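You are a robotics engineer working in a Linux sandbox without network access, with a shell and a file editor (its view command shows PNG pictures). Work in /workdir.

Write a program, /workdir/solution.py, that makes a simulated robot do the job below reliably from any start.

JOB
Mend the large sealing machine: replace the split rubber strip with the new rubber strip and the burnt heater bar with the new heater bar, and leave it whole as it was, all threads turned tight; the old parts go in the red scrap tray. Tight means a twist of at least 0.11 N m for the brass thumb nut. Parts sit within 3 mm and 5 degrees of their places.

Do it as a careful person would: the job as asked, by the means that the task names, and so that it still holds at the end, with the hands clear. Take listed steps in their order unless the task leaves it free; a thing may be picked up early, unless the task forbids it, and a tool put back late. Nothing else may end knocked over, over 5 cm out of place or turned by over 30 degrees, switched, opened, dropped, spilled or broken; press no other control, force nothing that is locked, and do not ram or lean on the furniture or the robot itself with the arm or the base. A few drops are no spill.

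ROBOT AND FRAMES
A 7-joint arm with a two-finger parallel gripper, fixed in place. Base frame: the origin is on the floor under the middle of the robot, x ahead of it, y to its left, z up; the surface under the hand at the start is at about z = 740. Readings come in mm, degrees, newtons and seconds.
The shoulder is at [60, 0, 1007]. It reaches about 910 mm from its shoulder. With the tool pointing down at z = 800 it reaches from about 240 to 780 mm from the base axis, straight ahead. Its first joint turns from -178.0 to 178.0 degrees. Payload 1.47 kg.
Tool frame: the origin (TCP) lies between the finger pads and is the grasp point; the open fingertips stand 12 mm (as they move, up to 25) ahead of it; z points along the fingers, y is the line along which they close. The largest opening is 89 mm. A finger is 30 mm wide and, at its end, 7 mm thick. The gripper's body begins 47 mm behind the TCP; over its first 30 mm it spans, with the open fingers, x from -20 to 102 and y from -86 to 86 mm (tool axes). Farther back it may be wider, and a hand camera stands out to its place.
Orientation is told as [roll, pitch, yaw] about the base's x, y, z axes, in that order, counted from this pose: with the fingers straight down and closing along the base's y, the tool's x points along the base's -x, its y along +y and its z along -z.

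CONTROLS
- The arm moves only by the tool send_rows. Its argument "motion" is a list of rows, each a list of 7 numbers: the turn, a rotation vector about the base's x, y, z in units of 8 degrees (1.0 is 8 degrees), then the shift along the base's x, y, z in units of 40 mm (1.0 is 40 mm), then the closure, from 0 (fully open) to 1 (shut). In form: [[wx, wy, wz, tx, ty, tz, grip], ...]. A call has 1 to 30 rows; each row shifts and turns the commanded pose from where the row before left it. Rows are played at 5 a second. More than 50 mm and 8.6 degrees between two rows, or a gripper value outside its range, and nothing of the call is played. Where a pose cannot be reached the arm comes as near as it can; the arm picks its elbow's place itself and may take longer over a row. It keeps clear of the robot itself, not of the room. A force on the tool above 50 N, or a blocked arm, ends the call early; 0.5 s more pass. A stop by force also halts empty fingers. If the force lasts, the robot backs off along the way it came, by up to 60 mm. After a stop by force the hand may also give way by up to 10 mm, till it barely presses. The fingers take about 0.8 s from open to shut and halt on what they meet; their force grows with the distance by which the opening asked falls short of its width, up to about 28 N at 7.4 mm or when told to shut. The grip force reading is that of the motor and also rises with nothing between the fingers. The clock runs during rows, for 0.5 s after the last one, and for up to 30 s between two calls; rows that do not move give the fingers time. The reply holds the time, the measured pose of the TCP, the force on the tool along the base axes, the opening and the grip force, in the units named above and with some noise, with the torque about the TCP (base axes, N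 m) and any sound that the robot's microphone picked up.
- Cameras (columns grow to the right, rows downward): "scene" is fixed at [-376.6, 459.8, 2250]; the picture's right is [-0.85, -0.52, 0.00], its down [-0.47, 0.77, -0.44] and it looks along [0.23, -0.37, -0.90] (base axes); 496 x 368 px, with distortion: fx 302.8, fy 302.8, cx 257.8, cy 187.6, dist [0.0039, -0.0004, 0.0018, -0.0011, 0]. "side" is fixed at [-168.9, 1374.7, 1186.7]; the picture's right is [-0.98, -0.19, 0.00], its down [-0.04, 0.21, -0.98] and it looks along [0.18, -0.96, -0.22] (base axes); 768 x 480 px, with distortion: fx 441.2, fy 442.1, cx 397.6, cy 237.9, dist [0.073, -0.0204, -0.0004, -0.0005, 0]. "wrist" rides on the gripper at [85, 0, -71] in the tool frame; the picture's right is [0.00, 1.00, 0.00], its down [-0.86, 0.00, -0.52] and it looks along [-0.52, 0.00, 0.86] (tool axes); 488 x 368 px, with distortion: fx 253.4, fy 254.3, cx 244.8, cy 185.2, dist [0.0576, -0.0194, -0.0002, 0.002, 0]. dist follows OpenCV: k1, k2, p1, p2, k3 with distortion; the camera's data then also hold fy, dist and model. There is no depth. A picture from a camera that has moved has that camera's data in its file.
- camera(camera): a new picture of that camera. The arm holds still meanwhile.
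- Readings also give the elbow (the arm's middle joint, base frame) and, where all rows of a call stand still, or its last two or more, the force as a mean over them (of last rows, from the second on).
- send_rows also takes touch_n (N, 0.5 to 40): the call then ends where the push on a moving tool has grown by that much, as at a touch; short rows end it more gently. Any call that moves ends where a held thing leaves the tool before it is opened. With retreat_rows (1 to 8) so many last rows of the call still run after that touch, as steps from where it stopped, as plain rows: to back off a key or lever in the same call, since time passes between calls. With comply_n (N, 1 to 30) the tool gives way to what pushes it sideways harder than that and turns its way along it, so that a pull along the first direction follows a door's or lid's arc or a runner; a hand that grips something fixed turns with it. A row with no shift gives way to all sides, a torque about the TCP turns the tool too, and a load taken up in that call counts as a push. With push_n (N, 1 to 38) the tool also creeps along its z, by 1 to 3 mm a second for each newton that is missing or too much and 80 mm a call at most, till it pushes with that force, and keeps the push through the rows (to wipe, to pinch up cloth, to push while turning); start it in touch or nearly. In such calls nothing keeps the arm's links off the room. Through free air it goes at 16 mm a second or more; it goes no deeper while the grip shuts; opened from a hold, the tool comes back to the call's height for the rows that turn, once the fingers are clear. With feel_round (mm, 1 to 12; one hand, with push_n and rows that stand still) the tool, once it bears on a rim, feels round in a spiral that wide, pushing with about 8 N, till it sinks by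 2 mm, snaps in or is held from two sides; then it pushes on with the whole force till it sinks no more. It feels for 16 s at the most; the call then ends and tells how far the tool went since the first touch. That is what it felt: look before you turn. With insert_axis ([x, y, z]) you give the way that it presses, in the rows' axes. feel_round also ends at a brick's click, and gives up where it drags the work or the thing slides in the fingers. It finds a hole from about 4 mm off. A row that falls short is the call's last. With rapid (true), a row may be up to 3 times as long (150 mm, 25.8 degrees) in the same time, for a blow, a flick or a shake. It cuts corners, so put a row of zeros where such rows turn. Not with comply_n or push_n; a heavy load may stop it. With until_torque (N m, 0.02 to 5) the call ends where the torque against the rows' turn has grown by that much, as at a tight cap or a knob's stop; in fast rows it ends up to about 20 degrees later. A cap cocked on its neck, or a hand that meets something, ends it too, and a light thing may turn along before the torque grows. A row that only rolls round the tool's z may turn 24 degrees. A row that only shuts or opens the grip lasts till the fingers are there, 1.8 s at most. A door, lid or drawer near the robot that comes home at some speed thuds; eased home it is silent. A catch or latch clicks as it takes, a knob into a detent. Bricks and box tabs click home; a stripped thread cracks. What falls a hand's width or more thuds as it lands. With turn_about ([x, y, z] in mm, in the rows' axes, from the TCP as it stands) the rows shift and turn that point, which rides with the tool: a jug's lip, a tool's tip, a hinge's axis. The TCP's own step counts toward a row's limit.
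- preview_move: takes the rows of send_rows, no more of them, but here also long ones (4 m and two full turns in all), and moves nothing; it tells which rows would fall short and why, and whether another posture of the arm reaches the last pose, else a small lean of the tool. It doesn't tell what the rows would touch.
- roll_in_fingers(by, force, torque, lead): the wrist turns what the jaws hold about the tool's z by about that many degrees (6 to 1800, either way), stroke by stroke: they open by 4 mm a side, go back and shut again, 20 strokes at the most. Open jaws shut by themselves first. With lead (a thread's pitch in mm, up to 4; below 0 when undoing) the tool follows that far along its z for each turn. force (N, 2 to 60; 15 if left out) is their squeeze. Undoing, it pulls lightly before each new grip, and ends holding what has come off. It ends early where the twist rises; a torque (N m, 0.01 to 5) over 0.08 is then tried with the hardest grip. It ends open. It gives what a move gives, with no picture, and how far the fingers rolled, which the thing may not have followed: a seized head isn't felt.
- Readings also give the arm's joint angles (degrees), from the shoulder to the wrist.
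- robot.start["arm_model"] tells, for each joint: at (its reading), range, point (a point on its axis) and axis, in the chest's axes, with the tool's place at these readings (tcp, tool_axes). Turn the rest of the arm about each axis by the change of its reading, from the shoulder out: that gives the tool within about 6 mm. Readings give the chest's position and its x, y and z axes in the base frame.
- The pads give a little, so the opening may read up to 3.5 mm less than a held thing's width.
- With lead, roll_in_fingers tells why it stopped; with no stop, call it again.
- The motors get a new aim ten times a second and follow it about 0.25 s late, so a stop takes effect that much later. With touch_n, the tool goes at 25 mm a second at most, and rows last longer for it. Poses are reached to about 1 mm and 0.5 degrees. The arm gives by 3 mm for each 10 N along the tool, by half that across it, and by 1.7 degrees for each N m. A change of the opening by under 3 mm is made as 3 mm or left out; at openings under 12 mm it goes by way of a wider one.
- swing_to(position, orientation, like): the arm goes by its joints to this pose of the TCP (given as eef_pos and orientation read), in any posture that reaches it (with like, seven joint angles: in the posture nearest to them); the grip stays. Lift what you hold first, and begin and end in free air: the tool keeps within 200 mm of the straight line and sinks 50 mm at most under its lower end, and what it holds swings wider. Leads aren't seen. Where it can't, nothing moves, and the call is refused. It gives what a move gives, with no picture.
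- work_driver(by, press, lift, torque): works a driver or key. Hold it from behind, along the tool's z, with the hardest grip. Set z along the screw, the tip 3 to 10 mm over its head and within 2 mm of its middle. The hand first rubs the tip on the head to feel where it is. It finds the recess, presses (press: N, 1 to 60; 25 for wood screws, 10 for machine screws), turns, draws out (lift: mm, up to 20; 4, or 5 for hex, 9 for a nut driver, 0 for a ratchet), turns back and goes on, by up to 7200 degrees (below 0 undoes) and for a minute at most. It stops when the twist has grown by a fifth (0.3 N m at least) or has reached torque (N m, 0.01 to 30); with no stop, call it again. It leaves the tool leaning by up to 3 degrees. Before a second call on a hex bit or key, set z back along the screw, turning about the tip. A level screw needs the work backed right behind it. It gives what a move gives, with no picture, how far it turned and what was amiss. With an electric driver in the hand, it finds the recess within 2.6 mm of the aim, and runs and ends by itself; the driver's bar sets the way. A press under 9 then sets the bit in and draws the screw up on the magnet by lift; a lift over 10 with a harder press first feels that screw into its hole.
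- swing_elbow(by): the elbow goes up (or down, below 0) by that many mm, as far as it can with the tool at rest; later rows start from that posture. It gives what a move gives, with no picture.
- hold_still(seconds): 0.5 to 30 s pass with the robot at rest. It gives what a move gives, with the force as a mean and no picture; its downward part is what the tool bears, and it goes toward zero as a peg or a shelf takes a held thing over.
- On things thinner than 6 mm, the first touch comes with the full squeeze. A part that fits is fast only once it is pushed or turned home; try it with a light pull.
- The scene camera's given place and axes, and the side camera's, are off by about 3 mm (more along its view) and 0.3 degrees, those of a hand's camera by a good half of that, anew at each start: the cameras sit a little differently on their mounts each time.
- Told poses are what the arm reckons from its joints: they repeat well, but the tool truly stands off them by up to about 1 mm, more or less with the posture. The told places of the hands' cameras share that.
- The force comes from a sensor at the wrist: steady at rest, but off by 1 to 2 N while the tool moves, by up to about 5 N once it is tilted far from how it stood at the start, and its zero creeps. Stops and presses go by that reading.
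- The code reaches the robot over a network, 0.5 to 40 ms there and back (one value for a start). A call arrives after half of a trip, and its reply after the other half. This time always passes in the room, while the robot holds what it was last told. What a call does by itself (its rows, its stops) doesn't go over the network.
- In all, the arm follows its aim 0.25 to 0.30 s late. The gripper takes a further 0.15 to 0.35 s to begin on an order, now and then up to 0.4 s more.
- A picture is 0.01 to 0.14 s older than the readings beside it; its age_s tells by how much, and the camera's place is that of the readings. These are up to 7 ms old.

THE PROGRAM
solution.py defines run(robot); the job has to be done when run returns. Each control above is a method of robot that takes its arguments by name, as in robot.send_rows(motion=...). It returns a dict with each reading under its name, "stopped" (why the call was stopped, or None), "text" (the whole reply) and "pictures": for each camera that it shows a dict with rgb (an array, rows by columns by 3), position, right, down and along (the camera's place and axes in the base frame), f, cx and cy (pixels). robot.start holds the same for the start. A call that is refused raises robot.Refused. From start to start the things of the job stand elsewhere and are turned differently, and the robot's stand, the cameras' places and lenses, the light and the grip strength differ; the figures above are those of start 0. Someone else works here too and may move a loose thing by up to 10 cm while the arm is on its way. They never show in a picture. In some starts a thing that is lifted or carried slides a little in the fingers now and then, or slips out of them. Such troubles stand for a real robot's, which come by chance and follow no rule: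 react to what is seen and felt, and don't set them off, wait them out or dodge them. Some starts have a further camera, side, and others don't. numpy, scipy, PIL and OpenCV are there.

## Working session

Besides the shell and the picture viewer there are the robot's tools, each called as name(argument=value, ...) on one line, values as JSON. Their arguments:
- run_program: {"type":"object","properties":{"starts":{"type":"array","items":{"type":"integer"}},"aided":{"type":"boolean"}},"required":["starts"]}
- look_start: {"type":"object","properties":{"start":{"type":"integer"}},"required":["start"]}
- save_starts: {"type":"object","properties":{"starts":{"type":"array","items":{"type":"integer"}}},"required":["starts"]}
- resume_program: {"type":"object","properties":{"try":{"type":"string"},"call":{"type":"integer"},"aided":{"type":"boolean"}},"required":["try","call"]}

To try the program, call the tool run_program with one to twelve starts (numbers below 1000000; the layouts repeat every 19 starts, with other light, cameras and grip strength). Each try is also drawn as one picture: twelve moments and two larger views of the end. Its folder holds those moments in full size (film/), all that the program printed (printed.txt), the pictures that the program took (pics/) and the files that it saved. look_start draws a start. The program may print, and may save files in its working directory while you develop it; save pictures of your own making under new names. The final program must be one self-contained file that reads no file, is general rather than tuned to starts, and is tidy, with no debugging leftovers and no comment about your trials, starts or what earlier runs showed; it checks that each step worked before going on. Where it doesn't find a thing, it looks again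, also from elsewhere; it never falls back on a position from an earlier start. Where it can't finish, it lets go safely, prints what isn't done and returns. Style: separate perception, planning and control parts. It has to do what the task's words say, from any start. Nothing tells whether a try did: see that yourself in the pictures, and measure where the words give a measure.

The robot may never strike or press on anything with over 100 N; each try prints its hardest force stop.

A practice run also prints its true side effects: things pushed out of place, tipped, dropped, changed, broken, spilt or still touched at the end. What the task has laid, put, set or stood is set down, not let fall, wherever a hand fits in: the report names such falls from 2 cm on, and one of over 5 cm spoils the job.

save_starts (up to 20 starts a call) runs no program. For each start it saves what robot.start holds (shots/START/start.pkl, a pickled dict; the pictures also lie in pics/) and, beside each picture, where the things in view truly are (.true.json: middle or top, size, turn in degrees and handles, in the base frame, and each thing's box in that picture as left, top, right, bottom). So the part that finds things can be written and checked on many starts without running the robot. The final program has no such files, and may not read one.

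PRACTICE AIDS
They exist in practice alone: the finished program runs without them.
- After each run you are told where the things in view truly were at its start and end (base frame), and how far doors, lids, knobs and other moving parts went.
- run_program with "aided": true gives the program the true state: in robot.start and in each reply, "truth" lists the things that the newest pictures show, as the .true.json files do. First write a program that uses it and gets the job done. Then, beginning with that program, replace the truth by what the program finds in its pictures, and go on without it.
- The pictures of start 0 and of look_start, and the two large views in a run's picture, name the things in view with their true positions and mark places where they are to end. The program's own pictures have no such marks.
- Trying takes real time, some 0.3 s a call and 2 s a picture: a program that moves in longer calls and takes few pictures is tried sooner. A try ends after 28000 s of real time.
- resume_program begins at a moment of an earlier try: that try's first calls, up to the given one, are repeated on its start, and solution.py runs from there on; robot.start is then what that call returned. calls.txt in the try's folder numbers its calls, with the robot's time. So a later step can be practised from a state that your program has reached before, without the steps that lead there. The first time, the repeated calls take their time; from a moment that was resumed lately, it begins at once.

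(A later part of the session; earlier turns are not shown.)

```bash
cd /workdir && sed -n 330,700p src/f_job.py
```

```text
    def lay_on_tray(self, place, force):
        """Sets the load down at a place that is given in the tray's frame; tells whether that worked."""
        arm, bench = self.arm, self.bench

        def goal():
            return hand_for(easier_way(place(bench.tray.pose, bench.machine.pose), arm.held, arm.tool), arm.held)

        bench.confirm(bench.tray, lambda: [goal().at_height(CARRY_LEVEL + arm.held.origin[2])])
        bench.travel(goal().raised(22))
        return self.set_down(goal(), force)

    def fetch(self, spare):
        """Takes up a spare upright and by its middle; one that lies awkwardly is first laid across the tray."""
        arm, bench = self.arm, self.bench
        for _ in range(8):
            if arm.load and not self.lay_on_tray(staging_place, 3.0):
                raise Trouble(f"the {spare.name} came down on something")
            arm.open(40)
            bench.confirm(spare, lambda: end_views(spare, arm.tool))
            if spare.shape.foot and not spare.rough:
                self.tip_over(spare)
                continue
            self.pick(spare)
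            if not spare.shape.foot and not spare.rough and abs(arm.held.origin[0]) < 5:
                return
        raise Trouble(f"the {spare.name} could not be taken upright")

    def reach_into_machine(self, seat, thing, opening):
        """Puts the open fingers round the middle of a part in its seat, their tips just over the deck."""
        arm, bench = self.arm, self.bench
        arm.open(opening)
        thing.expect(seat.carried(bench.machine.pose))
        side = min(ENDS, key=lambda side: wrist_turn(hand_on(thing.pose, side, 0, 0)))
        view = bench.look_from(hand_on(thing.pose, side, 60, 85))
        thing.expect(seat.carried(bench.machine_here(view)))
        grip = hand_on(thing.pose, side, 0, DECK - seat.origin[2] + FINGERTIP)
        bench.travel(grip.raised(14))
        self.touch_deck(grip)
        return grip

    def touch_deck(self, grip):
        arm = self.arm
        arm.settle(grip.raised(5), np.zeros((1, 3)), 0.8)
        if not arm.lower(grip.origin[2] - 3) or arm.z > grip.origin[2] + 3:
            raise Trouble("the fingers did not come down on the deck")

    def sight(self, seat):
        """Tells the hand's pose that puts the load in its seat, from a view of the machine's end."""
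        arm, bench = self.arm, self.bench
        target = easier_way(seat.carried(bench.machine.pose), arm.held, arm.tool)
        seat = target.within(bench.machine.pose)
        bench.travel(hand_for(target, arm.held).moved(u=40).at_height(CARRY_LEVEL + arm.held.origin[2]))
        return hand_for(seat.carried(bench.machine_here(bench.look_past_load())), arm.held)

    def touch_beside(self, home, rim, force):
        """Touches the load down beside its seat, where it rests rim higher, and corrects the home's height by that."""
        arm = self.arm
        arm.move(home.moved(v=5).at_height(arm.z), step=20)
        if not arm.lower(home.origin[2] + rim + 5, step=2.5):
            arm.lower(home.origin[2] + rim - 4, force, step=0.7)
        if abs(arm.z - rim - home.origin[2]) > 3.7:
            raise Trouble(f"the {arm.load.name} does not sit square in the fingers")
        return home.at_height(arm.z - rim)

    def feel_into(self, seat, rim, sink, force):
        """Tries the load on its seat and round about, until it sinks that far below the seat's rim."""
        arm = self.arm
        marks = arm.held.place(np.array([[STUD_U, 0, 0], [-STUD_U, 0, 0]]))
        for attempt, offset in enumerate(dither(0.6, 12)):
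            if attempt % 6 == 0:
                home = self.touch_beside(self.sight(seat), rim, force)
            arm.move(arm.tool.at_height(home.origin[2] + rim + 5), step=4)
            arm.settle(home.moved(*offset).raised(rim + 3), marks, 0.4)
            arm.lower(home.origin[2] + rim - sink - 2, force, step=0.7)
            if arm.z < home.origin[2] + rim - sink:
                return home
        raise Trouble(f"the {arm.load.name} did not go into its place")

    def touch_top(self, seat, height, u):
        """Comes down on a part with the shut fingertips and tells how much too high it lies there."""
        arm, bench = self.arm, self.bench
        top = seat.carried(bench.machine.pose).moved(u, 0, height + self.deck_error)
        side = min(ENDS, key=lambda side: abs(yaw_of(hand_on(top, side, 0, 0)) - yaw_of(arm.tool)))
        touch = hand_on(top, side, 0, tip_length(0))
        arm.move(arm.tool.at_height(max(arm.z, touch.origin[2] + 12)))
        arm.open(0)
        bench.travel(touch.raised(8))
        arm.lower(touch.origin[2] - 3)
        return arm.z - touch.origin[2]

    def scrap(self, thing, take_out, slots):
        arm, bench = self.arm, self.bench
        if not thing.loose:
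            take_out()
        elif arm.load is not thing:
            bench.find(thing)
            if lies_in(bench.tray.pose, thing):
                grip, solids = best_grip(thing, bench.solids(thing)), bench.solids(thing) + thing.snags
                slot = scrap_place(bench.tray.pose, bench.machine.pose, slots[0])
                if abs(slot.local(ends_of(thing))[:, 1]).max() < 9 or not grip or room(*grip, solids) < 1:
                    return
            self.pick(thing)
        self.lay_in_slot(slots)

    def lay_in_slot(self, slots):
        if not any(self.lay_on_tray(partial(scrap_place, aside=slot), 4.0) for slot in slots):
            raise Trouble(f"the {self.arm.load.name} came down on something")

    def check_scrap(self, thing):
        """Puts an old part back if it no longer lies in the tray."""
        if self.arm.load is not thing:
            if self.bench.in_tray(thing):
                return
            self.pick(thing)
        self.lay_in_slot(BAR_SLOTS)

    # the strip

    def pry_out_strip(self):
        """Levers the strip out of its groove over a corner of the fingertips."""
        arm, strip = self.arm, self.bench.old_strip
        grip = self.reach_into_machine(GROOVE, strip, 24)
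        self.deck_error = arm.z - grip.origin[2]
        arm.close(strip)
        arm.sounds = ""
        fulcrum = grip.axes @ (-15.0, 0.0, FINGERTIP)
        for _ in range(8):
            arm.play([(grip.axes[:, 1] * 2, STILL)], turn_about=fulcrum.tolist())
            if "pop" in arm.sounds:
                break
        arm.open(24)
        self.touch_deck(grip)
        arm.move(arm.tool.raised(1))
        arm.close(strip)
        held = squared(strip, arm.tool)
        if arm.feel(12, 3.0, step=2.0):
            raise Trouble("the split strip is still fast in its groove")
        arm.take(strip, held)

    def tip_over(self, spare):
        """Gives a spare a quarter turn towards upright, across the tray's rims where the lower finger has room."""
        arm, bench, tray = self.arm, self.bench, self.bench.tray
        arm.open(26)
        bench.confirm(tray, lambda: [overview(tray.pose.origin, 150)])
        place = staging_place(tray.pose, bench.machine.pose)
        back = -tray_frame(tray.pose, bench.machine.pose)[0].axes[:, 0]
        foot, depth = spare.shape.foot, spare.shape.size[2] - 2.7
        sides = ENDS if foot == 2 else (foot * np.sign(back @ place.axes[:, 1]),)
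        solids, wishes = bench.solids(spare) + spare.snags, {"offsets": (0,), "depth": depth, "sides": sides}
        choice = best_grip(spare, solids, **wishes)
        if not choice or room(*choice, solids) < 1:
            self.pick(spare)
            return
        self.pick(spare, **wishes)
        if spare.rough:
            return
        bench.travel(hand_on(place, 1, 0, 55))
        arm.move(tipping_hand(place, back, arm.held, spare.shape.size[2]), step=15)
        arm.lower(arm.z - 18, force=1.5, step=1.0)
        arm.open(spare.shape.size[1] + 5)
        arm.move(arm.tool.shifted(18 * back), step=2)
        arm.move(arm.tool.raised(50))
        arm.move(hand_on(place, 1, 0, 70))
        spare.expect(place.shifted(3 * back))

    def fit_strip(self):
        arm = self.arm
        self.fetch(self.bench.new_strip)
        home = self.feel_into(GROOVE, DECK - GROOVE_FLOOR, 1.3, 2.0)
        arm.lower(home.origin[2] - 3, step=1.0)
        if not arm.press(32, until="snap"):
            arm.move(home.raised(9), step=4)
            raise Trouble("the new strip did not snap into its groove")
        arm.open(24)

    def press_strip(self):
        errors = []
        for u in (80, -80):
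            error = self.touch_top(GROOVE, STRIP_SIZE[2], u)
            before = self.arm.z
            self.arm.press(10 if error < 1.2 else 25)
            errors.append(error + self.arm.z - before)
        if max(map(abs, errors)) > 1.8:
            raise Trouble("the new strip does not lie home")

    # the bar

    def lift_out_bar(self):
        arm, bar = self.arm, self.bench.old_bar
        self.reach_into_machine(RECESS, bar, 22)
        arm.move(arm.tool.raised(2))
        arm.close(bar)
        grip = arm.tool
        arm.take(bar, squared(bar, grip))
        if arm.feel(22, 10.0, step=2.0):
            arm.lower(grip.origin[2])
            arm.open(22)
            bar.loose = False
            raise Trouble("the burnt bar jammed on its studs")

    def fit_bar(self):
        arm = self.arm
        self.fetch(self.bench.new_bar)
        home = self.feel_into(RECESS, STUD_TOP - RECESS_FLOOR, 5.0, 1.2)
        arm.lower(home.origin[2] - 2, force=4.0, step=1.0)
        arm.open(22)

    def bed_bar(self):
        """Rubs the bar's ends in turn until it has dropped off the rim of its recess."""
        errors = []
        for u in (85, -85) * 4:
            errors.append(self.touch_top(RECESS, BAR_SIZE[2], u))
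            if len(errors) > 1 and max(map(abs, errors[-2:])) < 1.1:
                return
            if max(errors[-2:]) >= 1.1:
                self.arm.rub(2.2, 2.5)
        raise Trouble("the new bar does not lie home")

    # the nuts

    def look_at_stud(self, end):
        """The stud's foot on the deck's level, as seen from over it."""
        bench = self.bench
        spot = bench.machine.pose.point(end * STUD_U, 0, 90)
        bench.travel(hand(spot, square_yaws(bench.machine.pose, spot)[0]))
        return bench.machine_here(bench.look_past_load()).moved(end * STUD_U, 0, DECK)

    def grip_nut(self, nut, yaw):
        """Takes a fresh grip on a nut that is on its stud, and tells the torque reading from before it."""
        arm, grip = self.arm, hand(nut.pose.point(0, 0, NUT_RISE), yaw)
        arm.open(NUT_OPENING)
        if span(arm.tool.origin, grip.origin) > 3 or arm.z > grip.origin[2] + 7:
            if not self.reach_down(grip):
                raise Trouble("the fingers came down on the nut")
        else:
            arm.spin(yaw - yaw_of(arm.tool))
        if np.linalg.norm(arm.tool.origin - grip.origin) > 0.6:
            arm.move(grip)
        self.free_twists.append(arm.twist)
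        arm.close(nut)

    def undo_nut(self, end):
        arm, bench, nut = self.arm, self.bench, self.bench.nuts[end]
        if not nut.loose:
            arm.open(NUT_OPENING)
            stud = self.look_at_stud(end)
            first, last = screwing_yaws(stud, stud.origin, 1)
            for _ in range(20):
                nut.expect(stud)
                self.grip_nut(nut, first)
                arm.spin(last - first, rise=NUT_PITCH * (last - first) / 360)
                if not arm.feel(5, 3.0):
                    break
            else:
                raise Trouble("the nut does not come off")
            arm.take(nut, Pose(UP * (NUT_RISE - 4.4), DOWNWARD))
        elif arm.load is not nut:
            bench.find(nut)
            self.pick_nut(nut, yaw_of(arm.tool))
        self.park_nut(end)

    def park_nut(self, end):
        arm = self.arm
        spot = self.bench.machine.pose.point(end * PARKING_U, PARKING_V, DECK)
        goal = hand(spot + UP * arm.held.origin[2], yaw_of(arm.tool))
        self.carry_nut(goal)
        if not self.set_down(goal):
            raise Trouble("the nut came down on something")

    def carry_nut(self, goal):
        """Takes the nut over a place, just clear of the studs."""
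        arm = self.arm
        height = self.bench.machine.pose.origin[2] + STUD_TOP + arm.held.origin[2] + 4
        if arm.z < height - 1 and arm.feel(height - arm.z, 5.0, step=2.0):
            raise Trouble("the nut caught on something")
        arm.follow([goal.at_height(height)], step=20)

    def pick_nut(self, nut, yaw):
        """Takes up a loose nut; two grips at right angles tell just where it is in the fingers."""
        arm, bench, rise = self.arm, self.bench, NUT_RISE - 2
        yaw = min(square_yaws(bench.machine.pose, nut.pose.origin), key=lambda square: abs(square - yaw))
        before = yaw - 90 * np.sign(yaw - mid_yaw(nut.pose.origin))
        arm.open(27)
        bench.confirm(nut, lambda: [hand(nut.pose.point(0, 0, rise + 30), before)] * 2)
        if not self.reach_down(hand(nut.pose.point(0, 0, rise), before)):
            raise Trouble("the fingers came down on the nut")
        arm.close(nut)
        tool = arm.tool
        centre = nut.pose.origin - tool.axes[:, 1] * tool.local(nut.pose.origin)[1]
        arm.open(27)
        grip = hand(centre + UP * rise, yaw)
        arm.follow([tool.raised(4), grip.raised(4), grip])
        arm.close(nut)
        arm.take(nut, Pose(arm.tool.local(centre) * (1, 0, 1), DOWNWARD))

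    def start_nut(self, end):
        """Feels the nut onto its stud and turns it until the thread holds it."""
        arm, nut = self.arm, self.bench.nuts[end]
        if arm.load:
            self.park_nut(end)
        stud = self.look_at_stud(end)
        first, last = screwing_yaws(stud, stud.origin, -1)
        self.pick_nut(nut, first)
        top = stud.origin + UP * (STUD_TOP - DECK)
        for offset in dither(0.5, 10):
            goal = hand(top + offset - hand(STILL, first).place(arm.held.origin), first)
            self.carry_nut(goal)
            arm.settle(goal.raised(2), arm.held.origin[None], 0.3)
            arm.lower(goal.origin[2] - 10, force=1.5, step=0.6)
            if arm.z < goal.origin[2] - 4:
                break
        else:
            raise Trouble("the nut did not go over its stud")
        for _ in range(3):
            arm.play([(STILL, -1.2 * UP), REST])
            arm.spin(last - first, rise=NUT_PITCH * (last - first) / 360)
            if arm.feel(4, 2.5, step=0.7):
                arm.open(NUT_OPENING)
                nut.expect(stud)
                return
            arm.spin(first - last)
            arm.lower(goal.origin[2] - 10, force=1.5, step=0.6)
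        raise Trouble("the nut did not take on its thread")

    def tighten_nut(self, end):
        """Runs the nut down and turns it on in small steps until the measured twist is well over the one asked."""
        arm, nut = self.arm, self.bench.nuts[end]
        stud, twists = nut.pose, []
        first = mid_yaw(stud.origin) + STROKE / 2
        for _ in range(16):
            nut.expect(stud)
            self.grip_nut(nut, first)
            while (angle := first - STROKE - yaw_of(arm.tool)) < -10:
                if not twists and not arm.spin(angle, rise=NUT_PITCH * angle / 360, until_torque=0.06):
                    break
                arm.spin(-8)
                twists.append(arm.twist - np.median(self.free_twists[-6:]))
                if len(twists) >= 3 and np.median(twists[-5:]) < SNUG:
                    twists = []
                elif twist := final_twist(twists):
                    arm.open(NUT_OPENING)
                    if abs(self.touch_top(RECESS, NUT_TOP - RECESS_FLOOR, end * STUD_U)) > 1.8:
                        raise Trouble("the nut is not down on the bar")
                    print(f"A nut is tight, at {twist:.2f} N m.")
                    return
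        raise Trouble("the nut does not get tight")


def final_twist(twists):
    """The twist that shows a nut to be tight, or None. The readings chatter once the pads slip on the knurl,
    so it is a median; and a nut goes on tightening under slipping pads, so it is not taken early."""
    for count, window, least in ((5, 5, VERY_TIGHT), (16, 10, TIGHT)):
        if len(twists) >= count and np.median(twists[-window:]) > least:
            return np.median(twists[-window:])
    return None


def run(robot):
    job = Job(robot)
    steps = job.steps()
    try:
        while steps:
            job.persist(steps[0][1])
            steps.pop(0)
    except (Trouble, robot.Refused) as reason:
        print(f"Gave up, as {reason}. Not done: {'; '.join(name for name, _ in steps)}.")
    try:
        job.persist(job.withdraw, tries=3)
    except (Trouble, robot.Refused) as reason:
        print(f"The hand is not clear, as {reason}.")
```

```bash
cd /workdir && cat src/c_perception.py; cat build.sh
```

```text
# ---------------------------------------------------------------- perception

WOOD_CHROMA = (0.16, 0.33)
MOUNT_DOUBT = np.array([2.0, 2.0, 2.5, 0.2, 0.2, 0.2])
MAP_CELL = 2.0
STIRRED, MOVED = 2.5, 5.0

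# A long thing's lit top shows better than its sides, which makes it seem that much higher.
LIT_TOP = 2.0

# How far a guessed pose may be off: along u, v and w, then about them.
RESTING = (5.0, 5.0, 0.0, 0.0, 0.0, 3.0)
UNMOVED = (2.0, 2.0, 0.0, 0.0, 0.0, 0.2)
SHIMMED = (5.0, 5.0, 0.0, 0.3, 0.5, 3.0)


def ramp(x, low, high):
    return np.clip((x - low) / (high - low), 0.0, 1.0)


def sample(image, pixels):
    """Bilinear reading of an image at a two-dimensional array of pixel positions."""
    return cv2.remap(image, pixels.astype(np.float32), None, cv2.INTER_LINEAR, borderMode=cv2.BORDER_REPLICATE)


class View:
    """A wrist picture in tones relative to the table's wood, with its camera and the fingers masked.

    mount is the correction of the camera's told pose; all views share it.
    """

    def __init__(self, picture, tool, opening, mount):
        self.picture, self.tool, self.mount = picture, tool, mount
        self.told = Pose(np.array(picture["position"], float),
                         np.column_stack([picture[k] for k in ("right", "down", "along")]))
        self.rgb = picture["rgb"].astype(np.float32)
        self.clear = np.zeros(self.rgb.shape[:2], np.uint8)
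        self.clear[2:-2, 2:-2] = 1
        tip = tip_length(opening)
        for side in (1, -1):
            inner = opening / 2 - 0.5
            pad = block((-16, 16), (side * inner, side * (inner + 8.5)), (tip + 0.5, tip - 30))
            link = block((-19, 19), (side * (inner + 3), side * (inner + 24)), (tip - 42, tip - 60))
            self.hide(tool.place(np.vstack([pad, link])))
        self.hide(tool.place(block((-20, 20), (-90, 90), (tip - 62, tip - 70))))
        self.tones = self.measure_tones()

    @property
    def camera(self):
        return self.told.moved(*self.mount)

    def project(self, points, camera=None):
        """Pixel positions; points far off the optical axis land outside the picture."""
        p = (camera or self.camera).local(points)
        x, y = (np.clip(p[..., i] / np.maximum(p[..., 2], 1.0), -1.5, 1.5) for i in (0, 1))
        k1, k2, p1, p2, k3 = self.picture.get("dist", np.zeros(5))
        r2 = x * x + y * y
        radial = 1 + r2 * (k1 + r2 * (k2 + r2 * k3))
        x, y = (x * radial + 2 * p1 * x * y + p2 * (r2 + 2 * x * x),
                y * radial + 2 * p2 * x * y + p1 * (r2 + 2 * y * y))
        f = self.picture["f"]
        return np.stack([x * f + self.picture["cx"], y * self.picture.get("fy", f) + self.picture["cy"]], -1)

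    def hull(self, corners):
        return cv2.convexHull(self.project(corners).round().astype(np.int32))

    def hide(self, corners):
        """Masks a convex solid that stands in front of the scene."""
        hull = self.hull(corners)
        cv2.fillConvexPoly(self.clear, hull, 0)
        cv2.polylines(self.clear, [hull], True, 0, 7)

    def shows(self, pixels):
        rows, columns = self.clear.shape
        x, y = np.moveaxis(pixels.round().astype(int), -1, 0)
        return self.clear[np.clip(y, 0, rows - 1), np.clip(x, 0, columns - 1)] > 0

    def measure_tones(self):
        log = np.log(cv2.GaussianBlur(self.rgb, (0, 0), 0.6) + 4)
        light, red, yellow = log.mean(2), log[..., 0] - log[..., 1], log[..., 1] - log[..., 2]
        usable = (self.clear > 0) & (light > np.log(50))
        wood, level = np.array(WOOD_CHROMA), np.median(light[self.clear > 0])
        for reach in (0.14, 0.1, 0.07, 0.05):
            alike = usable & (np.hypot(red - wood[0], yellow - wood[1]) < reach)
            if alike.mean() > 0.02:
                wood, level = np.array([np.median(red[alike]), np.median(yellow[alike])]), np.median(light[alike])
        light, red, yellow = (np.float32(t) for t in (light - level, red - wood[0], yellow - wood[1]))
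        return {"light": light, "red": red, "yellow": yellow,
                "glow": light + (2 * red + yellow) / 3, "blue": light - (red + 2 * yellow) / 3}

    def colours(self):
        """How far each pixel belongs to each class of colour, from 0 to 1."""
        light, red, yellow = (self.tones[k] for k in ("light", "red", "yellow"))
        neutral = ramp(-red - yellow, 0.12, 0.28)
        scarlet = ramp(red, 0.25, 0.45) * ramp(-yellow, -0.1, 0.05)
        return {"dark": ramp(-light, 0.25, 0.6) * (1 - scarlet),
                "white": neutral * ramp(light, -0.2, 0.15),
                "grey": ramp(0.1 - red - yellow, 0.2, 0.35) * ramp(-light, -0.15, 0.05),
                "red": scarlet,
                "brass": ramp(yellow, 0.18, 0.45) * ramp(-red, -0.28, -0.18)}


def search(shape, views, z, centre, radius, allowed=None):
    """Rough poses of a shape whose frame lies at height z, the likeliest first, from its colour patches."""
    names = sorted({patch[0].split()[-1] for patch in shape.patches})
    margin = int(max(max(map(abs, patch[1:])) for patch in shape.patches) / MAP_CELL) + 1
    inner = int(radius / MAP_CELL)
    half = inner + int(1.3 * margin) + 1
    steps = np.arange(-half, half + 1) * MAP_CELL
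    x, y = np.meshgrid(steps + centre[0], steps + centre[1])
    ground = np.stack([x, y, np.full_like(x, z + shape.patch_height)], -1)
    sums, weights = np.zeros(x.shape + (len(names),), np.float32), np.zeros(x.shape, np.float32)
    for view in views:
        pixels = view.project(ground)
        rays = view.camera.origin - ground
        weight = np.float32(view.shows(pixels) * (rays[..., 2] / np.linalg.norm(rays, axis=-1)) ** 6)
        colours = view.colours()
        sums += np.stack([sample(colours[name], pixels) for name in names], -1) * weight[..., None]
        weights += weight
    layers = [np.where(weights > 1e-3, sums[..., i] / (weights + 1e-9), 0.3).astype(np.float32)
              for i in range(len(names))]

    window = np.arange(half - inner, half + inner + 1)
    du, dv = np.meshgrid(steps[window], steps[window])
    found = []
    for yaw in np.arange(0.0, shape.symmetry, 3.0):
        spin = cv2.getRotationMatrix2D((half, half), yaw, 1.0)
        tables = {name: cv2.integral(cv2.warpAffine(layer, spin, layer.shape), sdepth=cv2.CV_32F)
                  for name, layer in zip(names, layers)}
        score = np.float32(np.hypot(du, dv) <= radius)
        for colour, *bounds in shape.patches:
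            u0, u1, v0, v1 = (int(round(b / MAP_CELL)) + extra for b, extra in zip(bounds, (0, 1, 0, 1)))
            left, right, top, bottom = (slice(window[0] + k, window[-1] + k + 1) for k in (u0, u1, v0, v1))
            table = tables[colour.split()[-1]]
            share = (table[bottom, right] - table[top, right] - table[bottom, left] + table[top, left])
            share /= (u1 - u0) * (v1 - v0)
            score *= np.clip(1 - share if colour.startswith("not") else share, 0.02, 1.0)
        for _ in range(4):
            row, column = np.unravel_index(score.argmax(), score.shape)
            origin = at(centre, z) + du[row, column] * unit(yaw) + dv[row, column] * unit(yaw + 90)
            found.append((score[row, column], Pose.flat(origin, yaw)))
            score[max(row - 8, 0):row + 9, max(column - 20, 0):column + 21] = 0

    best = []
    for score, pose in sorted(found, key=lambda item: -item[0]):
        if (score > 0.004 and len(best) < 4 and (allowed is None or allowed(pose))
                and all(span(pose.origin, other.origin) > 20 for _, other in best)):
            best.append((score, pose))
    return best


@dataclass
class Edges:
    """Points of an outline, in the thing's frame, and where one view shows them."""

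    view: View
    points: np.ndarray
    normals: np.ndarray
    targets: np.ndarray
    found: np.ndarray
    across: np.ndarray

    def misses(self, pose, camera=None):
        return ((self.targets - self.view.project(pose.place(self.points), camera)) * self.normals).sum(1)


def silhouette(outline, pose, eye):
    """Points along an outline's silhouette, seen from above, and its anticlockwise direction there."""
    rays = pose.place(outline.corners) - eye
    flat = rays[:, :2] / np.maximum(-rays[:, 2:], 1.0)
    ring = outline.corners[cv2.convexHull(np.float32(flat * 1000), returnPoints=False)[:, 0]]
    points, directions = [], []
    for a, b in zip(ring, np.roll(ring, -1, 0)):
        length = np.linalg.norm(b - a)
        count = int(np.ceil(length / (1.0 if length < 40 else 3.0)))
        points += [a + (b - a) * (i + 0.5) / count for i in range(count)]
        directions += [(b - a) / max(length, 1e-9)] * count
    points, directions = np.array(points), np.array(directions)
    keep = slice(None) if outline.where is None else outline.where(points)
    return points[keep], directions[keep]


def find_edges(view, outline, pose, reach):
    """Looks for the outline's edge within reach pixels of where the pose puts it."""
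    points, directions = silhouette(outline, pose, view.camera.origin)
    pixels = view.project(pose.place(points))
    tangents = view.project(pose.place(points + 0.2 * directions)) - pixels
    tangents /= np.linalg.norm(tangents, axis=1, keepdims=True) + 1e-9
    normals = np.column_stack([-tangents[:, 1], tangents[:, 0]])
    seen = view.shows(pixels + 3 * normals) & view.shows(pixels - 3 * normals)
    if not seen.any():
        return None
    points, directions, pixels, tangents, normals = (a[seen] for a in (points, directions, pixels, tangents, normals))

    def profile(image, centres, offsets):
        spots = centres[:, None] + offsets[None, :, None] * normals[:, None]
        return sum(sample(image, spots + k * tangents[:, None]) for k in (-0.7, 0.0, 0.7)) / 3

    offsets = np.arange(-reach - 1, reach + 1.1, 0.5)
    tone = outline.sign * profile(view.tones[outline.tone], pixels, offsets)
    fall, offsets = tone[:, :-4] - tone[:, 4:], offsets[2:-2]
    fall *= view.shows(pixels[:, None] + offsets[None, :, None] * normals[:, None])
    best = (fall * np.exp(-0.5 * (offsets / reach) ** 2)).argmax(1)
    found = (fall[np.arange(len(best)), best] > 0.08) & (best > 0) & (best < len(offsets) - 1)
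    targets = pixels + offsets[best, None] * normals

    offsets = np.arange(-2.5, 2.6, 0.5)
    colour = profile(view.rgb, targets, offsets)
    step = colour[:, 8] - colour[:, 2]
    slope = np.maximum(((colour[:, 2:] - colour[:, :-2]) * step[:, None]).sum(2), 0.0)
    slope = np.maximum(slope - 0.5 * slope.max(1, keepdims=True), 0.0)
    targets += ((slope * offsets[1:-1]).sum(1) / (slope.sum(1) + 1e-9))[:, None] * normals
    return Edges(view, points, normals, targets, found, abs(directions[:, 0]) < 0.7)


@dataclass
class Fit:
    """A fitted pose, the shares of the edges along and across the thing that bear it out, and its misfit."""

    shape: Shape
    pose: Pose
    along: float = 0.0
    across: float = 0.0
    misfit: float = np.inf

    @property
    def good(self):
        return self.along > 0.42 and self.across > 0.4


def fit(shape, views, guess, doubt, reach=10.0, calibrate=False):
    """Fits a shape's outlines to the views' edges, starting from a guess with the given doubts.

    With calibrate, the views' shared camera correction is fitted as well.
    """
    mount = views[0].mount
    doubt = np.concatenate([doubt, MOUNT_DOUBT if calibrate else np.zeros(6)])
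    free = np.flatnonzero(doubt)
    state = np.concatenate([np.zeros(6), mount])

    def residuals(s):
        pose, cameras = guess.moved(*s[:6]), {view: view.told.moved(*s[6:]) for view in views}
        return np.concatenate([e.misses(pose, cameras[e.view]) for e in edges])

    for width in np.geomspace(reach, 2.0, 5):
        edges = [find_edges(view, outline, guess.moved(*state[:6]), width)
                 for view in views for outline in shape.outlines]
        edges = [e for e in edges if e]
        if not edges:
            return Fit(shape, guess)
        found = np.concatenate([e.found for e in edges])
        misses = residuals(state)
        slopes = np.column_stack([(misses - residuals(state + 0.01 * np.eye(12)[i])) / 0.01 for i in free])
        change = np.zeros(len(free))
        for scale in np.geomspace(width, width / 5, 6):
            weights = found / (1 + ((misses - slopes @ change) / scale) ** 2) ** 2
            change = np.linalg.solve(slopes.T @ (slopes * weights[:, None]) + np.diag(doubt[free] ** -2.0),
                                     slopes.T @ (misses * weights) - state[free] / doubt[free] ** 2)
        state[free] += change
        mount[:] = state[6:]
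        misses = misses - slopes @ change
    misses = np.where(found, np.minimum(abs(misses), 1.5), 1.5)
    across = np.concatenate([e.across for e in edges])
    agrees = misses < 1.0
    misfit = sum(weight * np.mean(misses[part] ** 2) for part, weight in ((~across, 1), (across, 2)) if part.any())
    return Fit(shape, guess.moved(*state[:6]), agrees[~across].sum() / max((~across).sum(), 10),
               agrees[across].mean() if across.sum() > 5 else 1.0, misfit)


def recognise(shapes, views, guess, doubt):
    """The best fit among the ways in which a thing may lie."""
    return min((fit(shape, views, guess, doubt) for shape in shapes), key=lambda found: (not found.good, found.misfit))


def relief(solids, margin):
    """The heights of the solids, grown by a margin, as a function of points."""
    corner, heights = SHOULDER[:2] - 1000, np.full((2000, 2000), TABLE, np.float32)
    for pose, size in sorted(solids, key=lambda solid: solid[0].origin[2] + solid[1][2]):
        outline = pose.place(rectangle(np.add(size, 2 * margin), 0, 0))[:, :2] - corner
        cv2.fillConvexPoly(heights, cv2.convexHull(np.int32(outline.round())), pose.origin[2] + size[2])
    return lambda points: sample(heights, points[..., :2] - corner)


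def along(lines, offsets):
    """Points on lines, each of which is a pair of its middle and its direction."""
    return lines[:, :1] + np.asarray(offsets, float)[:, None] * lines[:, 1:]


class Tracer:
    """Finds a long thing at any height, slope and roll, by its paint in views from several sides.

    Its paint counts for less on the decoys: solids at known places that may look like it.
    """

    RADIUS, UNSEEN = 6.5, 0.3
    TONE_STEP = np.float32([0.15, 0.04, 0.06])

    def __init__(self, shape, views, solids, decoys):
        self.shape, self.views = shape, views
        self.floor, self.bed, self.support = (relief(solids, margin) for margin in (-1, 2, 6))
        self.maps = [self.map_of(view, decoys) for view in views]

    def map_of(self, view, decoys):
        """Each pixel's three tones, its likeness to the thing's body and its likeness to the tabs."""
        tones = np.dstack([view.tones[name] for name in ("light", "red", "yellow")])
        body, tab = (np.exp(-(((tones - np.clip(tones, *np.float32(paint))) / self.TONE_STEP) ** 2).sum(-1))
                     for paint in (self.shape.paint, self.shape.tab_paint or self.shape.paint))
        trust = np.ones_like(body)
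        for corners in decoys:
            cv2.fillConvexPoly(trust, view.hull(corners), 0.5)
        layers = np.dstack([tones / self.TONE_STEP, body * trust]), cv2.blur(tab, (3, 3))
        for layer in layers:
            layer[view.clear == 0] = np.nan
        return layers

    def lay(self, lines):
        """Puts level lines to rest on what lies under them."""
        u = np.linspace(-0.5, 0.5, 20) * self.shape.size[0]
        ground = self.bed(along(lines, u))
        slopes = (ground[:, None, 10:] - ground[:, :10, None]) / (u[10:] - u[:10, None])
        middles = (ground[:, None, 10:] - slopes * u[10:]).reshape(len(lines), -1)
        best = np.arange(len(lines)), middles.argmax(1)
        lines[:, :, 2] = np.column_stack([middles[best] + self.RADIUS, slopes.reshape(len(lines), -1)[best]])
        return lines

    def rest(self, lines):
        """How deep each line sinks into what lies under it, and how far either half hovers over it."""
        u = np.linspace(-0.5, 0.5, 60) * self.shape.size[0]
        points = along(lines, u)
        underside = points[..., 2] - self.RADIUS
        gaps = underside - self.support(points)
        sink = (self.floor(points) - underside)[:, abs(u) < BODY_LENGTH / 2].max(1)
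        return np.maximum([sink, np.maximum(gaps[:, :33].min(1), gaps[:, 27:].min(1))], 0)

    def evidence(self, lines, view, body_map, tab_map):
        """The logarithm of how well one view bears each line out, along its sides and at its ends."""
        aside = np.cross(lines[:, 1], lines[:, 0] - view.camera.origin)[:, None]
        aside /= np.linalg.norm(aside, axis=-1, keepdims=True)

        def edge(inside, outside):
            a, b = (sample(body_map, view.project(points)) for points in (inside, outside))
            return a[..., 3] * (0.2 + 0.8 * ramp(np.linalg.norm((a - b)[..., :3], axis=-1), 0.7, 2.2))

        points = along(lines, np.linspace(-96, 96, 13))
        sides = np.sqrt(np.prod([edge(points + 3.5 * way * aside, points + 10.5 * way * aside) for way in ENDS], 0))
        if self.shape.tab_paint:
            points = along(lines, (-128, -119, -110, 110, 119, 128))
            ends = np.max([sample(tab_map, view.project(points + v * aside)) for v in (-5, 0, 5)], 0)
        else:
            ends = edge(along(lines, (-101, 101)), along(lines, (-110, 110)))
        sides, ends = (np.nan_to_num(part, nan=self.UNSEEN) for part in (sides, ends.reshape(len(lines), 2, -1)))
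        return np.log(sides.mean(1) + 0.04) + np.log(ends.mean(2) + 0.1).mean(1)

    def score(self, lines):
        seen = np.mean([self.evidence(lines, view, *maps) for view, maps in zip(self.views, self.maps)], 0)
        return seen + np.log(0.3 + 0.7 * np.exp(-(self.rest(lines) ** 2).sum(0) / 100))

    def find(self, guess, reach, rounds, rng):
        """The score, from 0 to about 1, and the pose of the best match within about that reach of a guess."""
        spreads = np.geomspace(reach / 4.5, reach / 1.5, rounds)
        return max((self.climb(guess, reach, spread, rng) for spread in spreads), key=lambda found: found[0])

    def climb(self, guess, reach, spread, rng):
        """Scatters lines round the guess and improves the best of them in ever smaller steps."""
        u, v, yaw = (rng.standard_t(2, (30000, 3)) * (spread, spread, spread / 4)).T
        middles = guess.origin + wrap(np.column_stack([u, v]), 2 * reach) @ guess.axes[:, :2].T
        lines = self.lay(np.stack([middles, np.array([unit(guess.yaw + a) for a in yaw])], 1))
        scores = self.score(lines)
        for keep, scale in zip((200, 120, 80, 50, 30, 15, 8, 4, 2, 1), np.geomspace(1, 0.25, 10)):
            noise = scale * rng.normal(size=(keep, 4000 // keep, 7)) * rng.uniform(size=(keep, 4000 // keep, 7))
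            noise[:, 0] = 0
            steps = noise[..., :6].reshape(keep, -1, 2, 3) * ((4, 4, 6), (0.04, 0.04, 0.12))
            tries = lines[np.argsort(-scores)[:keep], None] + steps
            tries[:, :, 1] /= np.linalg.norm(tries[:, :, 1], axis=-1, keepdims=True)
            tries[:, :, 0] += 70 * noise[..., 6:] * tries[:, :, 1]
            results = self.score(tries.reshape(-1, 2, 3)).reshape(keep, -1)
            lines, scores = tries[np.arange(keep), results.argmax(1)], results.max(1)
        middle, direction = np.average(tries[0], 0, np.exp((results[0] - scores[0]) / 0.04))
        pose = Pose.flat(middle - UP * LIT_TOP, heading(direction)).moved(pitch=-np.degrees(np.arcsin(direction[2])))
        return np.exp(scores[0]), pose.moved(w=-self.RADIUS)


@dataclass(eq=False)
class Thing:
    """What is known of a thing: the ways it may lie (upright first), its pose and the views that show it there.

    It is loose once it has left its first place and lost from a fall till it is seen again. After a fall it is
    rough: its pose is known only to some millimetres, and its roll not at all. snags are solids that the fingers
    have met beside it.
    """

    name: str
    shapes: tuple
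    shape: Shape = None
    pose: Pose = None
    loose: bool = False
    lost: bool = False
    rough: bool = False
    views: list = field(default_factory=list)
    snags: list = field(default_factory=list)

    def expect(self, pose, shape=None, rough=False):
        self.pose, self.shape, self.rough, self.lost = pose, shape or self.shapes[0], rough, False
        self.views = []

    def spot(self, views, level, centre, radius, allowed):
        """Searches the views for the thing, lying flat at that level; tells whether it was found."""
        for score, pose in search(self.shapes[0], views, level, centre, radius, allowed):
            result = recognise(self.shapes, views, pose, RESTING)
            if result.good and (score > 0.25 or min(result.along, result.across) > 0.65):
                self.expect(result.pose, result.shape)
                return True
        return False

    def follow(self, view):
        """Takes in a new view and tells how far the thing is from where it was thought to be.

        A shift along the thing counts for less, as not every view shows its ends.
        """
        result = recognise(self.shapes, [view], self.pose, RESTING)
        if not result.good:
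            return np.inf
        ends = np.outer((0.5, -0.5), (self.shape.size[0], 0, 0))
        shift = (abs(self.pose.local(result.pose.place(ends)) - ends) * (0.3, 1, 0)).max()
        self.views = self.views[-5:] + [view] if shift < STIRRED else [view]
        result = recognise(self.shapes, self.views, result.pose, RESTING)
        self.pose, self.shape = result.pose, result.shape
        return shift


def hides_tray(thing, view):
    """Whether something covers the tray's red all along the line on which a long thing is thought to lie."""
    line = np.outer(np.linspace(-0.45, 0.45, 40), (BODY_LENGTH, 0, 0)) + UP * thing.shape.size[2] / 2
    pixels = view.project(thing.pose.place(line))[None]
    return np.mean(view.shows(pixels) & (sample(view.colours()["red"], pixels) < 0.5)) > 0.85


def calibrate(views, guess):
    """The machine's pose and the camera's correction, from views at several turns of the wrist."""
    pose = fit(WHOLE_MACHINE, views, guess, SHIMMED, calibrate=True).pose
    resting = pose.at_height(TABLE + abs(pose.axes[2, 0]) * MACHINE_LENGTH / 2)
    return fit(WHOLE_MACHINE, views, resting, SHIMMED, reach=4.0, calibrate=True)
#!/bin/bash
# build.sh [dev [extra file]]: joins the sources into solution.py
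cd /workdir; cat src/[a-f]_*.py > solution.py
[ "$1" = dev ] && cat dev/hook.py $2 >> solution.py
python -m py_compile solution.py && wc -l solution.py
```

```bash
cd /workdir && ./build.sh && cat dev/drop.py && cat dev/hook.py && cat runs/043_start143/printed.txt | head -40 && ls runs/043_start143
```

```text
1803 solution.py
# injected drops (development only)
import random as _rd
_DROP=dict(left={},rng=None)
_follow=Arm.follow
def _fl(self,way,step=ROW_SHIFT,**k):
    D=_DROP
    if D['rng'] is None: D['rng']=_rd.Random(int(self.robot.start['eef_pos'][0]*10)+D.get('seed',0))
    if self.load and D['left'].get(self.load.name,0)>0 and len(way)>2 and D['rng'].random()<D.get('p',0.75):
        D['left'][self.load.name]-=1
        i=D['rng'].randrange(1,len(way)-1); t=D['rng'].random(); a,b=way[i-1],way[i]
        mid=hand(a.origin+t*(b.origin-a.origin),yaw_of(a)+t*(yaw_of(b)-yaw_of(a)))
        _follow(self,way[:i]+[mid],step)
        th=self.load; roll=D['rng'].choice(D.get('rolls',(0,0,35,-35)))
        if roll:
            m=self.held.carried(self.tool); R=turn(m.axes[:,0]*roll); _follow(self,[Pose(m.origin+R@(self.tool.origin-m.origin)+UP*5,R@self.tool.axes)],step)
        self.forget_load(); self.opening=th.shape.size[1]+6; self.play([REST]*2)
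        _follow(self,[hand(self.tool.origin+UP*20,yaw_of(self.tool))]); th.lost=True
        _log('DROP',th.name,roll,_f(th.pose.origin),_true(th,th.pose.origin))
        raise Trouble(f'the {th.name} was dropped on purpose')
    return _follow(self,way,step,**k)
Arm.follow=_fl
_persist=Job.persist
Job.persist=lambda self,step,tries=9:_persist(self,step,tries)


# ================= DEV HOOK (not part of the final program)
import pickle as _pk, os as _os, traceback as _tb, builtins as _b
_L=open('log.txt','w'); _T={}; _cnt=[0]; _nv=[0]; _dep=[0]
def _log(*a): _b.print(*a,file=_L); _L.flush()
def print(*a): _b.print(*a); _log('PRINT',*a)
def _f(v,n=1): return ' '.join(f'{x:.{n}f}' for x in np.ravel(v))
def _upd(r):
    n={}
    for t in r.get('truth',[]):
        if 'yaw' in t: n.setdefault(t['name'],[]).append(t)
    _T.update(n)
_NAMES={'new strip':'new rubber strip','split strip':'split rubber strip','new heater bar':'new heater bar','burnt heater bar':'burnt heater bar','thumb nut':'brass thumb nut','scrap tray':'red scrap tray','machine':'large vacuum sealer'}
def _true(thing,p):
    ts=_T.get(_NAMES[thing.name],[])
    if not ts: return ''
    t=min(ts,key=lambda t:span(t['centre'],p)); return f"TRUE {_f(t['centre'],0)} y{t['yaw']:g} t{t['tilt']} {_f(t['foot_top_z'],0)}"
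class _R:
    def __init__(s,r): s.r=r; s.start=r.start; s.Refused=r.Refused; _upd(r.start); s.arm=None
    def _show(s,l,tag):
        _cnt[0]+=1; _upd(l)
        ex={k:v for k,v in l.items() if k not in('clock','eef_pos','orientation','wrist_force','ft_torque','width','grip_force','joint angles','stopped','text','pictures','elbow','chest position','chest axes','truth','arm_model',"joints allow a turn about the tool's z of",'mean force') and not k.startswith('stopped')}
        a=s.arm; tr=_true(a.load,l['eef_pos']) if a and a.load else ''
        _log(' '*_dep[0]+f". #{_cnt[0]} {tag} t{l['clock']:.0f} p {_f(l['eef_pos'])} o {_f(l['orientation'])} F {_f(l['wrist_force'])} T {_f(l['ft_torque'],2)} w {l['width']} q7 {l['joint angles'][6]:.0f}",(l['stopped'] or '')[:45],ex or '',tr)
        return l
    def send_rows(s,motion,**k):
        m=np.array(motion); return s._show(s.r.send_rows(motion=motion,**k),f"{len(m)}r d[{_f(m[:,3:6].sum(0)*40)}]"+''.join(f' {a[:5]}' for a in k))
    def swing_to(s,**k): return s._show(s.r.swing_to(**k),'swing')
    def camera(s,**k):
        r=s.r.camera(**k); _cnt[0]+=1; _upd(r); return r
def _wrap(cls,name,post=None):
    f=getattr(cls,name)
    def g(self,*a,**k):
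        _log(' '*_dep[0]+'>',name,*[x.name if isinstance(x,Thing) else x for x in a if isinstance(x,(Thing,int,float))]); _dep[0]+=1
        try: r=f(self,*a,**k)
        finally: _dep[0]-=1
        if post: _log(' '*_dep[0]+'<',name,post(self,r,*a))
        return r
    setattr(cls,name,g)
for _n in [n for n in vars(Job) if not n.startswith('_') and n not in('steps','persist','grip_nut','reach_down','touch_deck','touch_top')]: _wrap(Job,_n)
_wrap(Job,'touch_top',lambda s,r,*a:f'{r:.2f}')
for _n in('discover','find','refind_machine'): _wrap(Bench,_n)
_wrap(Tracer,'find',lambda s,r,*a:f'{r[0]:.2f} {_f(r[1].point(0,0,6.5))} y{r[1].yaw:.1f} p{np.degrees(r[1].axes[2,0]):.1f}'); _wrap(Bench,'trace',lambda s,r,*a:_ps(a[0]))
_wrap(Bench,'find_machine',lambda s,r,*a:f"mount {_f(s.arm.mount,2)} {_f(s.machine.pose.origin) if s.machine.pose else None}")
_wrap(Bench,'machine_here',lambda s,r,*a:f"local {_f(r.within(s.machine.pose).origin,2)} {r.within(s.machine.pose).yaw:.2f}")
_ps=lambda s:f"{s.name} {_f(s.pose.origin)} y{s.pose.yaw:.1f} p{-np.degrees(s.pose.axes[2,0]):.1f} foot {s.shape.foot} {_true(s,s.pose.origin)}" if s.pose else 'none'
_wrap(Thing,'spot',lambda s,r,*a:f"{r} "+_ps(s)); _wrap(Thing,'follow',lambda s,r,*a:f"{r:.1f} "+_ps(s))
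_fit=fit
def fit(shape,views,guess,doubt,*a,**k):
    r=_fit(shape,views,guess,doubt,*a,**k); x=''
    _log(' '*_dep[0]+f"  fit v{views[-1].n} n{len(views)} foot{shape.foot} {r.along:.2f} {r.across:.2f} m{r.misfit:.2f} z{r.pose.origin[2]:.1f}",x); return r
_look=Arm.look
def _lk(self):
    v=_look(self); _nv[0]+=1; v.n=_nv[0]; _os.makedirs('v',exist_ok=True)
    cv2.imwrite(f'v/{v.n:03d}.png',v.picture['rgb'][:,:,::-1])
    _pk.dump(dict(cam={k:x for k,x in v.picture.items() if k!='rgb'},pos=v.tool.origin,R=v.tool.axes,width=self.state['width'],mount=self.mount.copy(),truth=dict(_T),call=_cnt[0]),open(f'v/{v.n:03d}.pkl','wb')); _log(' '*_dep[0]+f'  view {v.n}'); return v
Arm.look=_lk
_ai=Arm.__init__
def _init(self,robot): _ai(self,robot); robot.arm=self
Arm.__init__=_init
_run=run
def run(robot):
    try: _run(_R(robot))
    except Exception: _log(_tb.format_exc()); raise
# snapshots and resuming
import json as _js
def _things(b): return [b.machine,b.tray,b.new_strip,b.old_strip,b.new_bar,b.old_bar,b.nuts[1],b.nuts[-1]]
def _pp(p): return None if p is None else (p.origin,p.axes)
def _up(p): return None if p is None else Pose(*p)
def _snap(job,k):
    a,b=job.arm,job.bench; T=_things(b)
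    d=dict(job={n:x for n,x in vars(job).items() if n not in('arm','bench')},call=_cnt[0],opening=a.opening,mount=a.mount.copy(),load=T.index(a.load) if a.load else None,held=_pp(a.held),truth=dict(_T),
      things=[{**{n:x for n,x in vars(t).items() if n not in("shapes","shape","pose","views","snags")},'pose':_pp(t.pose),'shape':[i for i,s in enumerate(t.shapes) if s is t.shape]} for t in T])
    _pk.dump(d,open(f'state{k}.pkl','wb')); _log(f'STEP {k} at call {_cnt[0]}')
def _restore(job,run,k):
    d=_pk.load(open(f'/workdir/runs/{run}/state{k}.pkl','rb')); a,b=job.arm,job.bench; T=_things(b)
    vars(job).update(d['job']); _cnt[0]=d['call']; a.opening=d['opening']; a.mount[:]=d['mount']; a.load=None if d['load'] is None else T[d['load']]; a.held=_up(d['held']); _T.update(d['truth'])
    for t,x in zip(T,d['things']):
        x.pop('propped',0); vars(t).update(x); t.pose=_up(x['pose']); t.shape=t.shapes[x['shape'][0]] if x['shape'] else None
_CFG=dict(resume=None,stop=99,exp=None)
_steps=Job.steps
def _st(self):
    S=_steps(self); k0=0
    if _CFG['resume']: _restore(self,*_CFG['resume']); k0=_CFG['resume'][1]
    if _CFG['exp']: return [('experiment',lambda:_CFG['exp'](self))]
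    seen=set()
    def mk(k,f):
        def g():
            if k not in seen: seen.add(k); _snap(self,k)
            return f()
        return g
    return [(n,mk(k,f)) for k,(n,f) in enumerate(S) if k0<=k<_CFG['stop']]
Job.steps=_st
Trouble: the split strip was dropped on purpose.
Trouble: the new strip was dropped on purpose.
Trouble: the new strip was hemmed in.
Trouble: the new strip was hemmed in.
Trouble: the new strip was hemmed in.
Trouble: the new strip was hemmed in.
Trouble: the new strip was hemmed in.
Trouble: the new strip was hemmed in.
Trouble: the new strip was hemmed in.
Trouble: the new strip was hemmed in.
Gave up, as the new strip was hemmed in. Not done: put in the new strip; press the new strip home; undo the first nut; undo the second nut; scrap the burnt bar; put in the new bar; bed the new bar in its recess; put back the first nut; tighten the first nut; put back the second nut; tighten the second nut; see that the split strip is in the tray; see that the burnt bar is in the tray.
calls.txt
film
film.png
log.txt
pics
printed.txt
solution.py
state0.pkl
state1.pkl
state2.pkl
v
```

```bash
cd /workdir && cat dev/st.py dev/P.py dev/ed.py; wc -l runs/043_start143/log.txt; grep -n "Trouble\|STEP\|DROP\|drop" runs/043_start143/log.txt | head -60
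```

```text
exec(open('/workdir/dev/P.py').read())
class _A: load=None
def bench_at(run,k):
    d=pickle.load(open(f'/workdir/runs/{run}/state{k}.pkl','rb')); b=Bench(_A())
    T=[b.machine,b.tray,b.new_strip,b.old_strip,b.new_bar,b.old_bar,b.nuts[1],b.nuts[-1]]
    for t,x in zip(T,d['things']):
        x.pop('propped',0); vars(t).update(x); t.pose=None if x['pose'] is None else Pose(*x['pose']); t.shape=t.shapes[x['shape'][0]] if x['shape'] else None
    return b
import sys,glob,pickle; sys.path.insert(0,'/workdir/dev')
exec(''.join(open(f).read() for f in sorted(glob.glob('/workdir/src/[a-f]_*.py'))))
from ds import load,runs
def mk(e,mount): return View(e['pic'],Pose(e['pos'],e['R']),e['width'],mount)
def lv(run,n,mount=None):
    d=pickle.load(open(f'/workdir/runs/{run}/v/{n:03d}.pkl','rb')); p=dict(d['cam'],rgb=cv2.imread(f'/workdir/runs/{run}/v/{n:03d}.png')[:,:,::-1].copy())
    v=View(p,Pose(d['pos'],d['R']),d['width'],d['mount'] if mount is None else mount); v.truth=d['truth']; v.n=n; return v
def draw(v,F=(),sc=2):
    im=(255*(v.rgb[:,:,::-1]/255)**.7).astype(np.uint8).copy(); im[v.clear==0]=im[v.clear==0]//2+np.uint8([60,0,0])
    im=cv2.resize(im,None,fx=sc,fy=sc,interpolation=cv2.INTER_CUBIC)
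    for f in (F if isinstance(F,(list,tuple)) else [F]):
        for o in f.shape.outlines:
            e=find_edges(v,o,f.pose,2.0)
            if not e: continue
            q=v.project(f.pose.place(e.points)); m=e.misses(f.pose)
            for p,ok,d in zip(q,e.found,m): cv2.circle(im,tuple(int(x) for x in((p+.5)*sc-.5).round()),1 if sc>2 else 0,(0,255,0) if ok and abs(d)<.5 else (0,255,255) if ok and abs(d)<1 else (0,0,255),-1)
    return im
def sheet(ims,cols,out='/workdir/dev/a.png'):
    ims=list(ims)
    while len(ims)%cols: ims.append(np.zeros_like(ims[0]))
    cv2.imwrite(out,np.vstack([np.hstack(ims[i:i+cols]) for i in range(0,len(ims),cols)]))
np.set_printoptions(precision=2,suppress=True,linewidth=200)
def sub(path,a,b):
    s=open(path).read(); assert s.count(a)==1,(path,a,s.count(a)); open(path,'w').write(s.replace(a,b))
def cut(path,a,b,new):
    s=open(path).read(); i=s.index(a); j=s.index(b,i); open(path,'w').write(s[:i]+new+s[j:])
A,D,F,C,B,P,H='src/a_head.py','src/d_planning.py','src/f_job.py','src/e_control.py','src/b_things.py','src/c_perception.py','dev/hook.py'
484 runs/043_start143/log.txt
1:STEP 0 at call 0
61:STEP 1 at call 38
90:DROP split strip -60 472.5 -59.9 797.0 TRUE 477 -59 769 y-100 t0 762 776
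91:PRINT Trouble: the split strip was dropped on purpose.
135:STEP 2 at call 85
206:DROP new strip 0 588.1 254.0 791.0 TRUE 592 255 747 y-94 t0 740 754
207:PRINT Trouble: the new strip was dropped on purpose.
241:PRINT Trouble: the new strip was hemmed in.
275:PRINT Trouble: the new strip was hemmed in.
309:PRINT Trouble: the new strip was hemmed in.
343:PRINT Trouble: the new strip was hemmed in.
377:PRINT Trouble: the new strip was hemmed in.
412:PRINT Trouble: the new strip was hemmed in.
446:PRINT Trouble: the new strip was hemmed in.
480:PRINT Trouble: the new strip was hemmed in.
```

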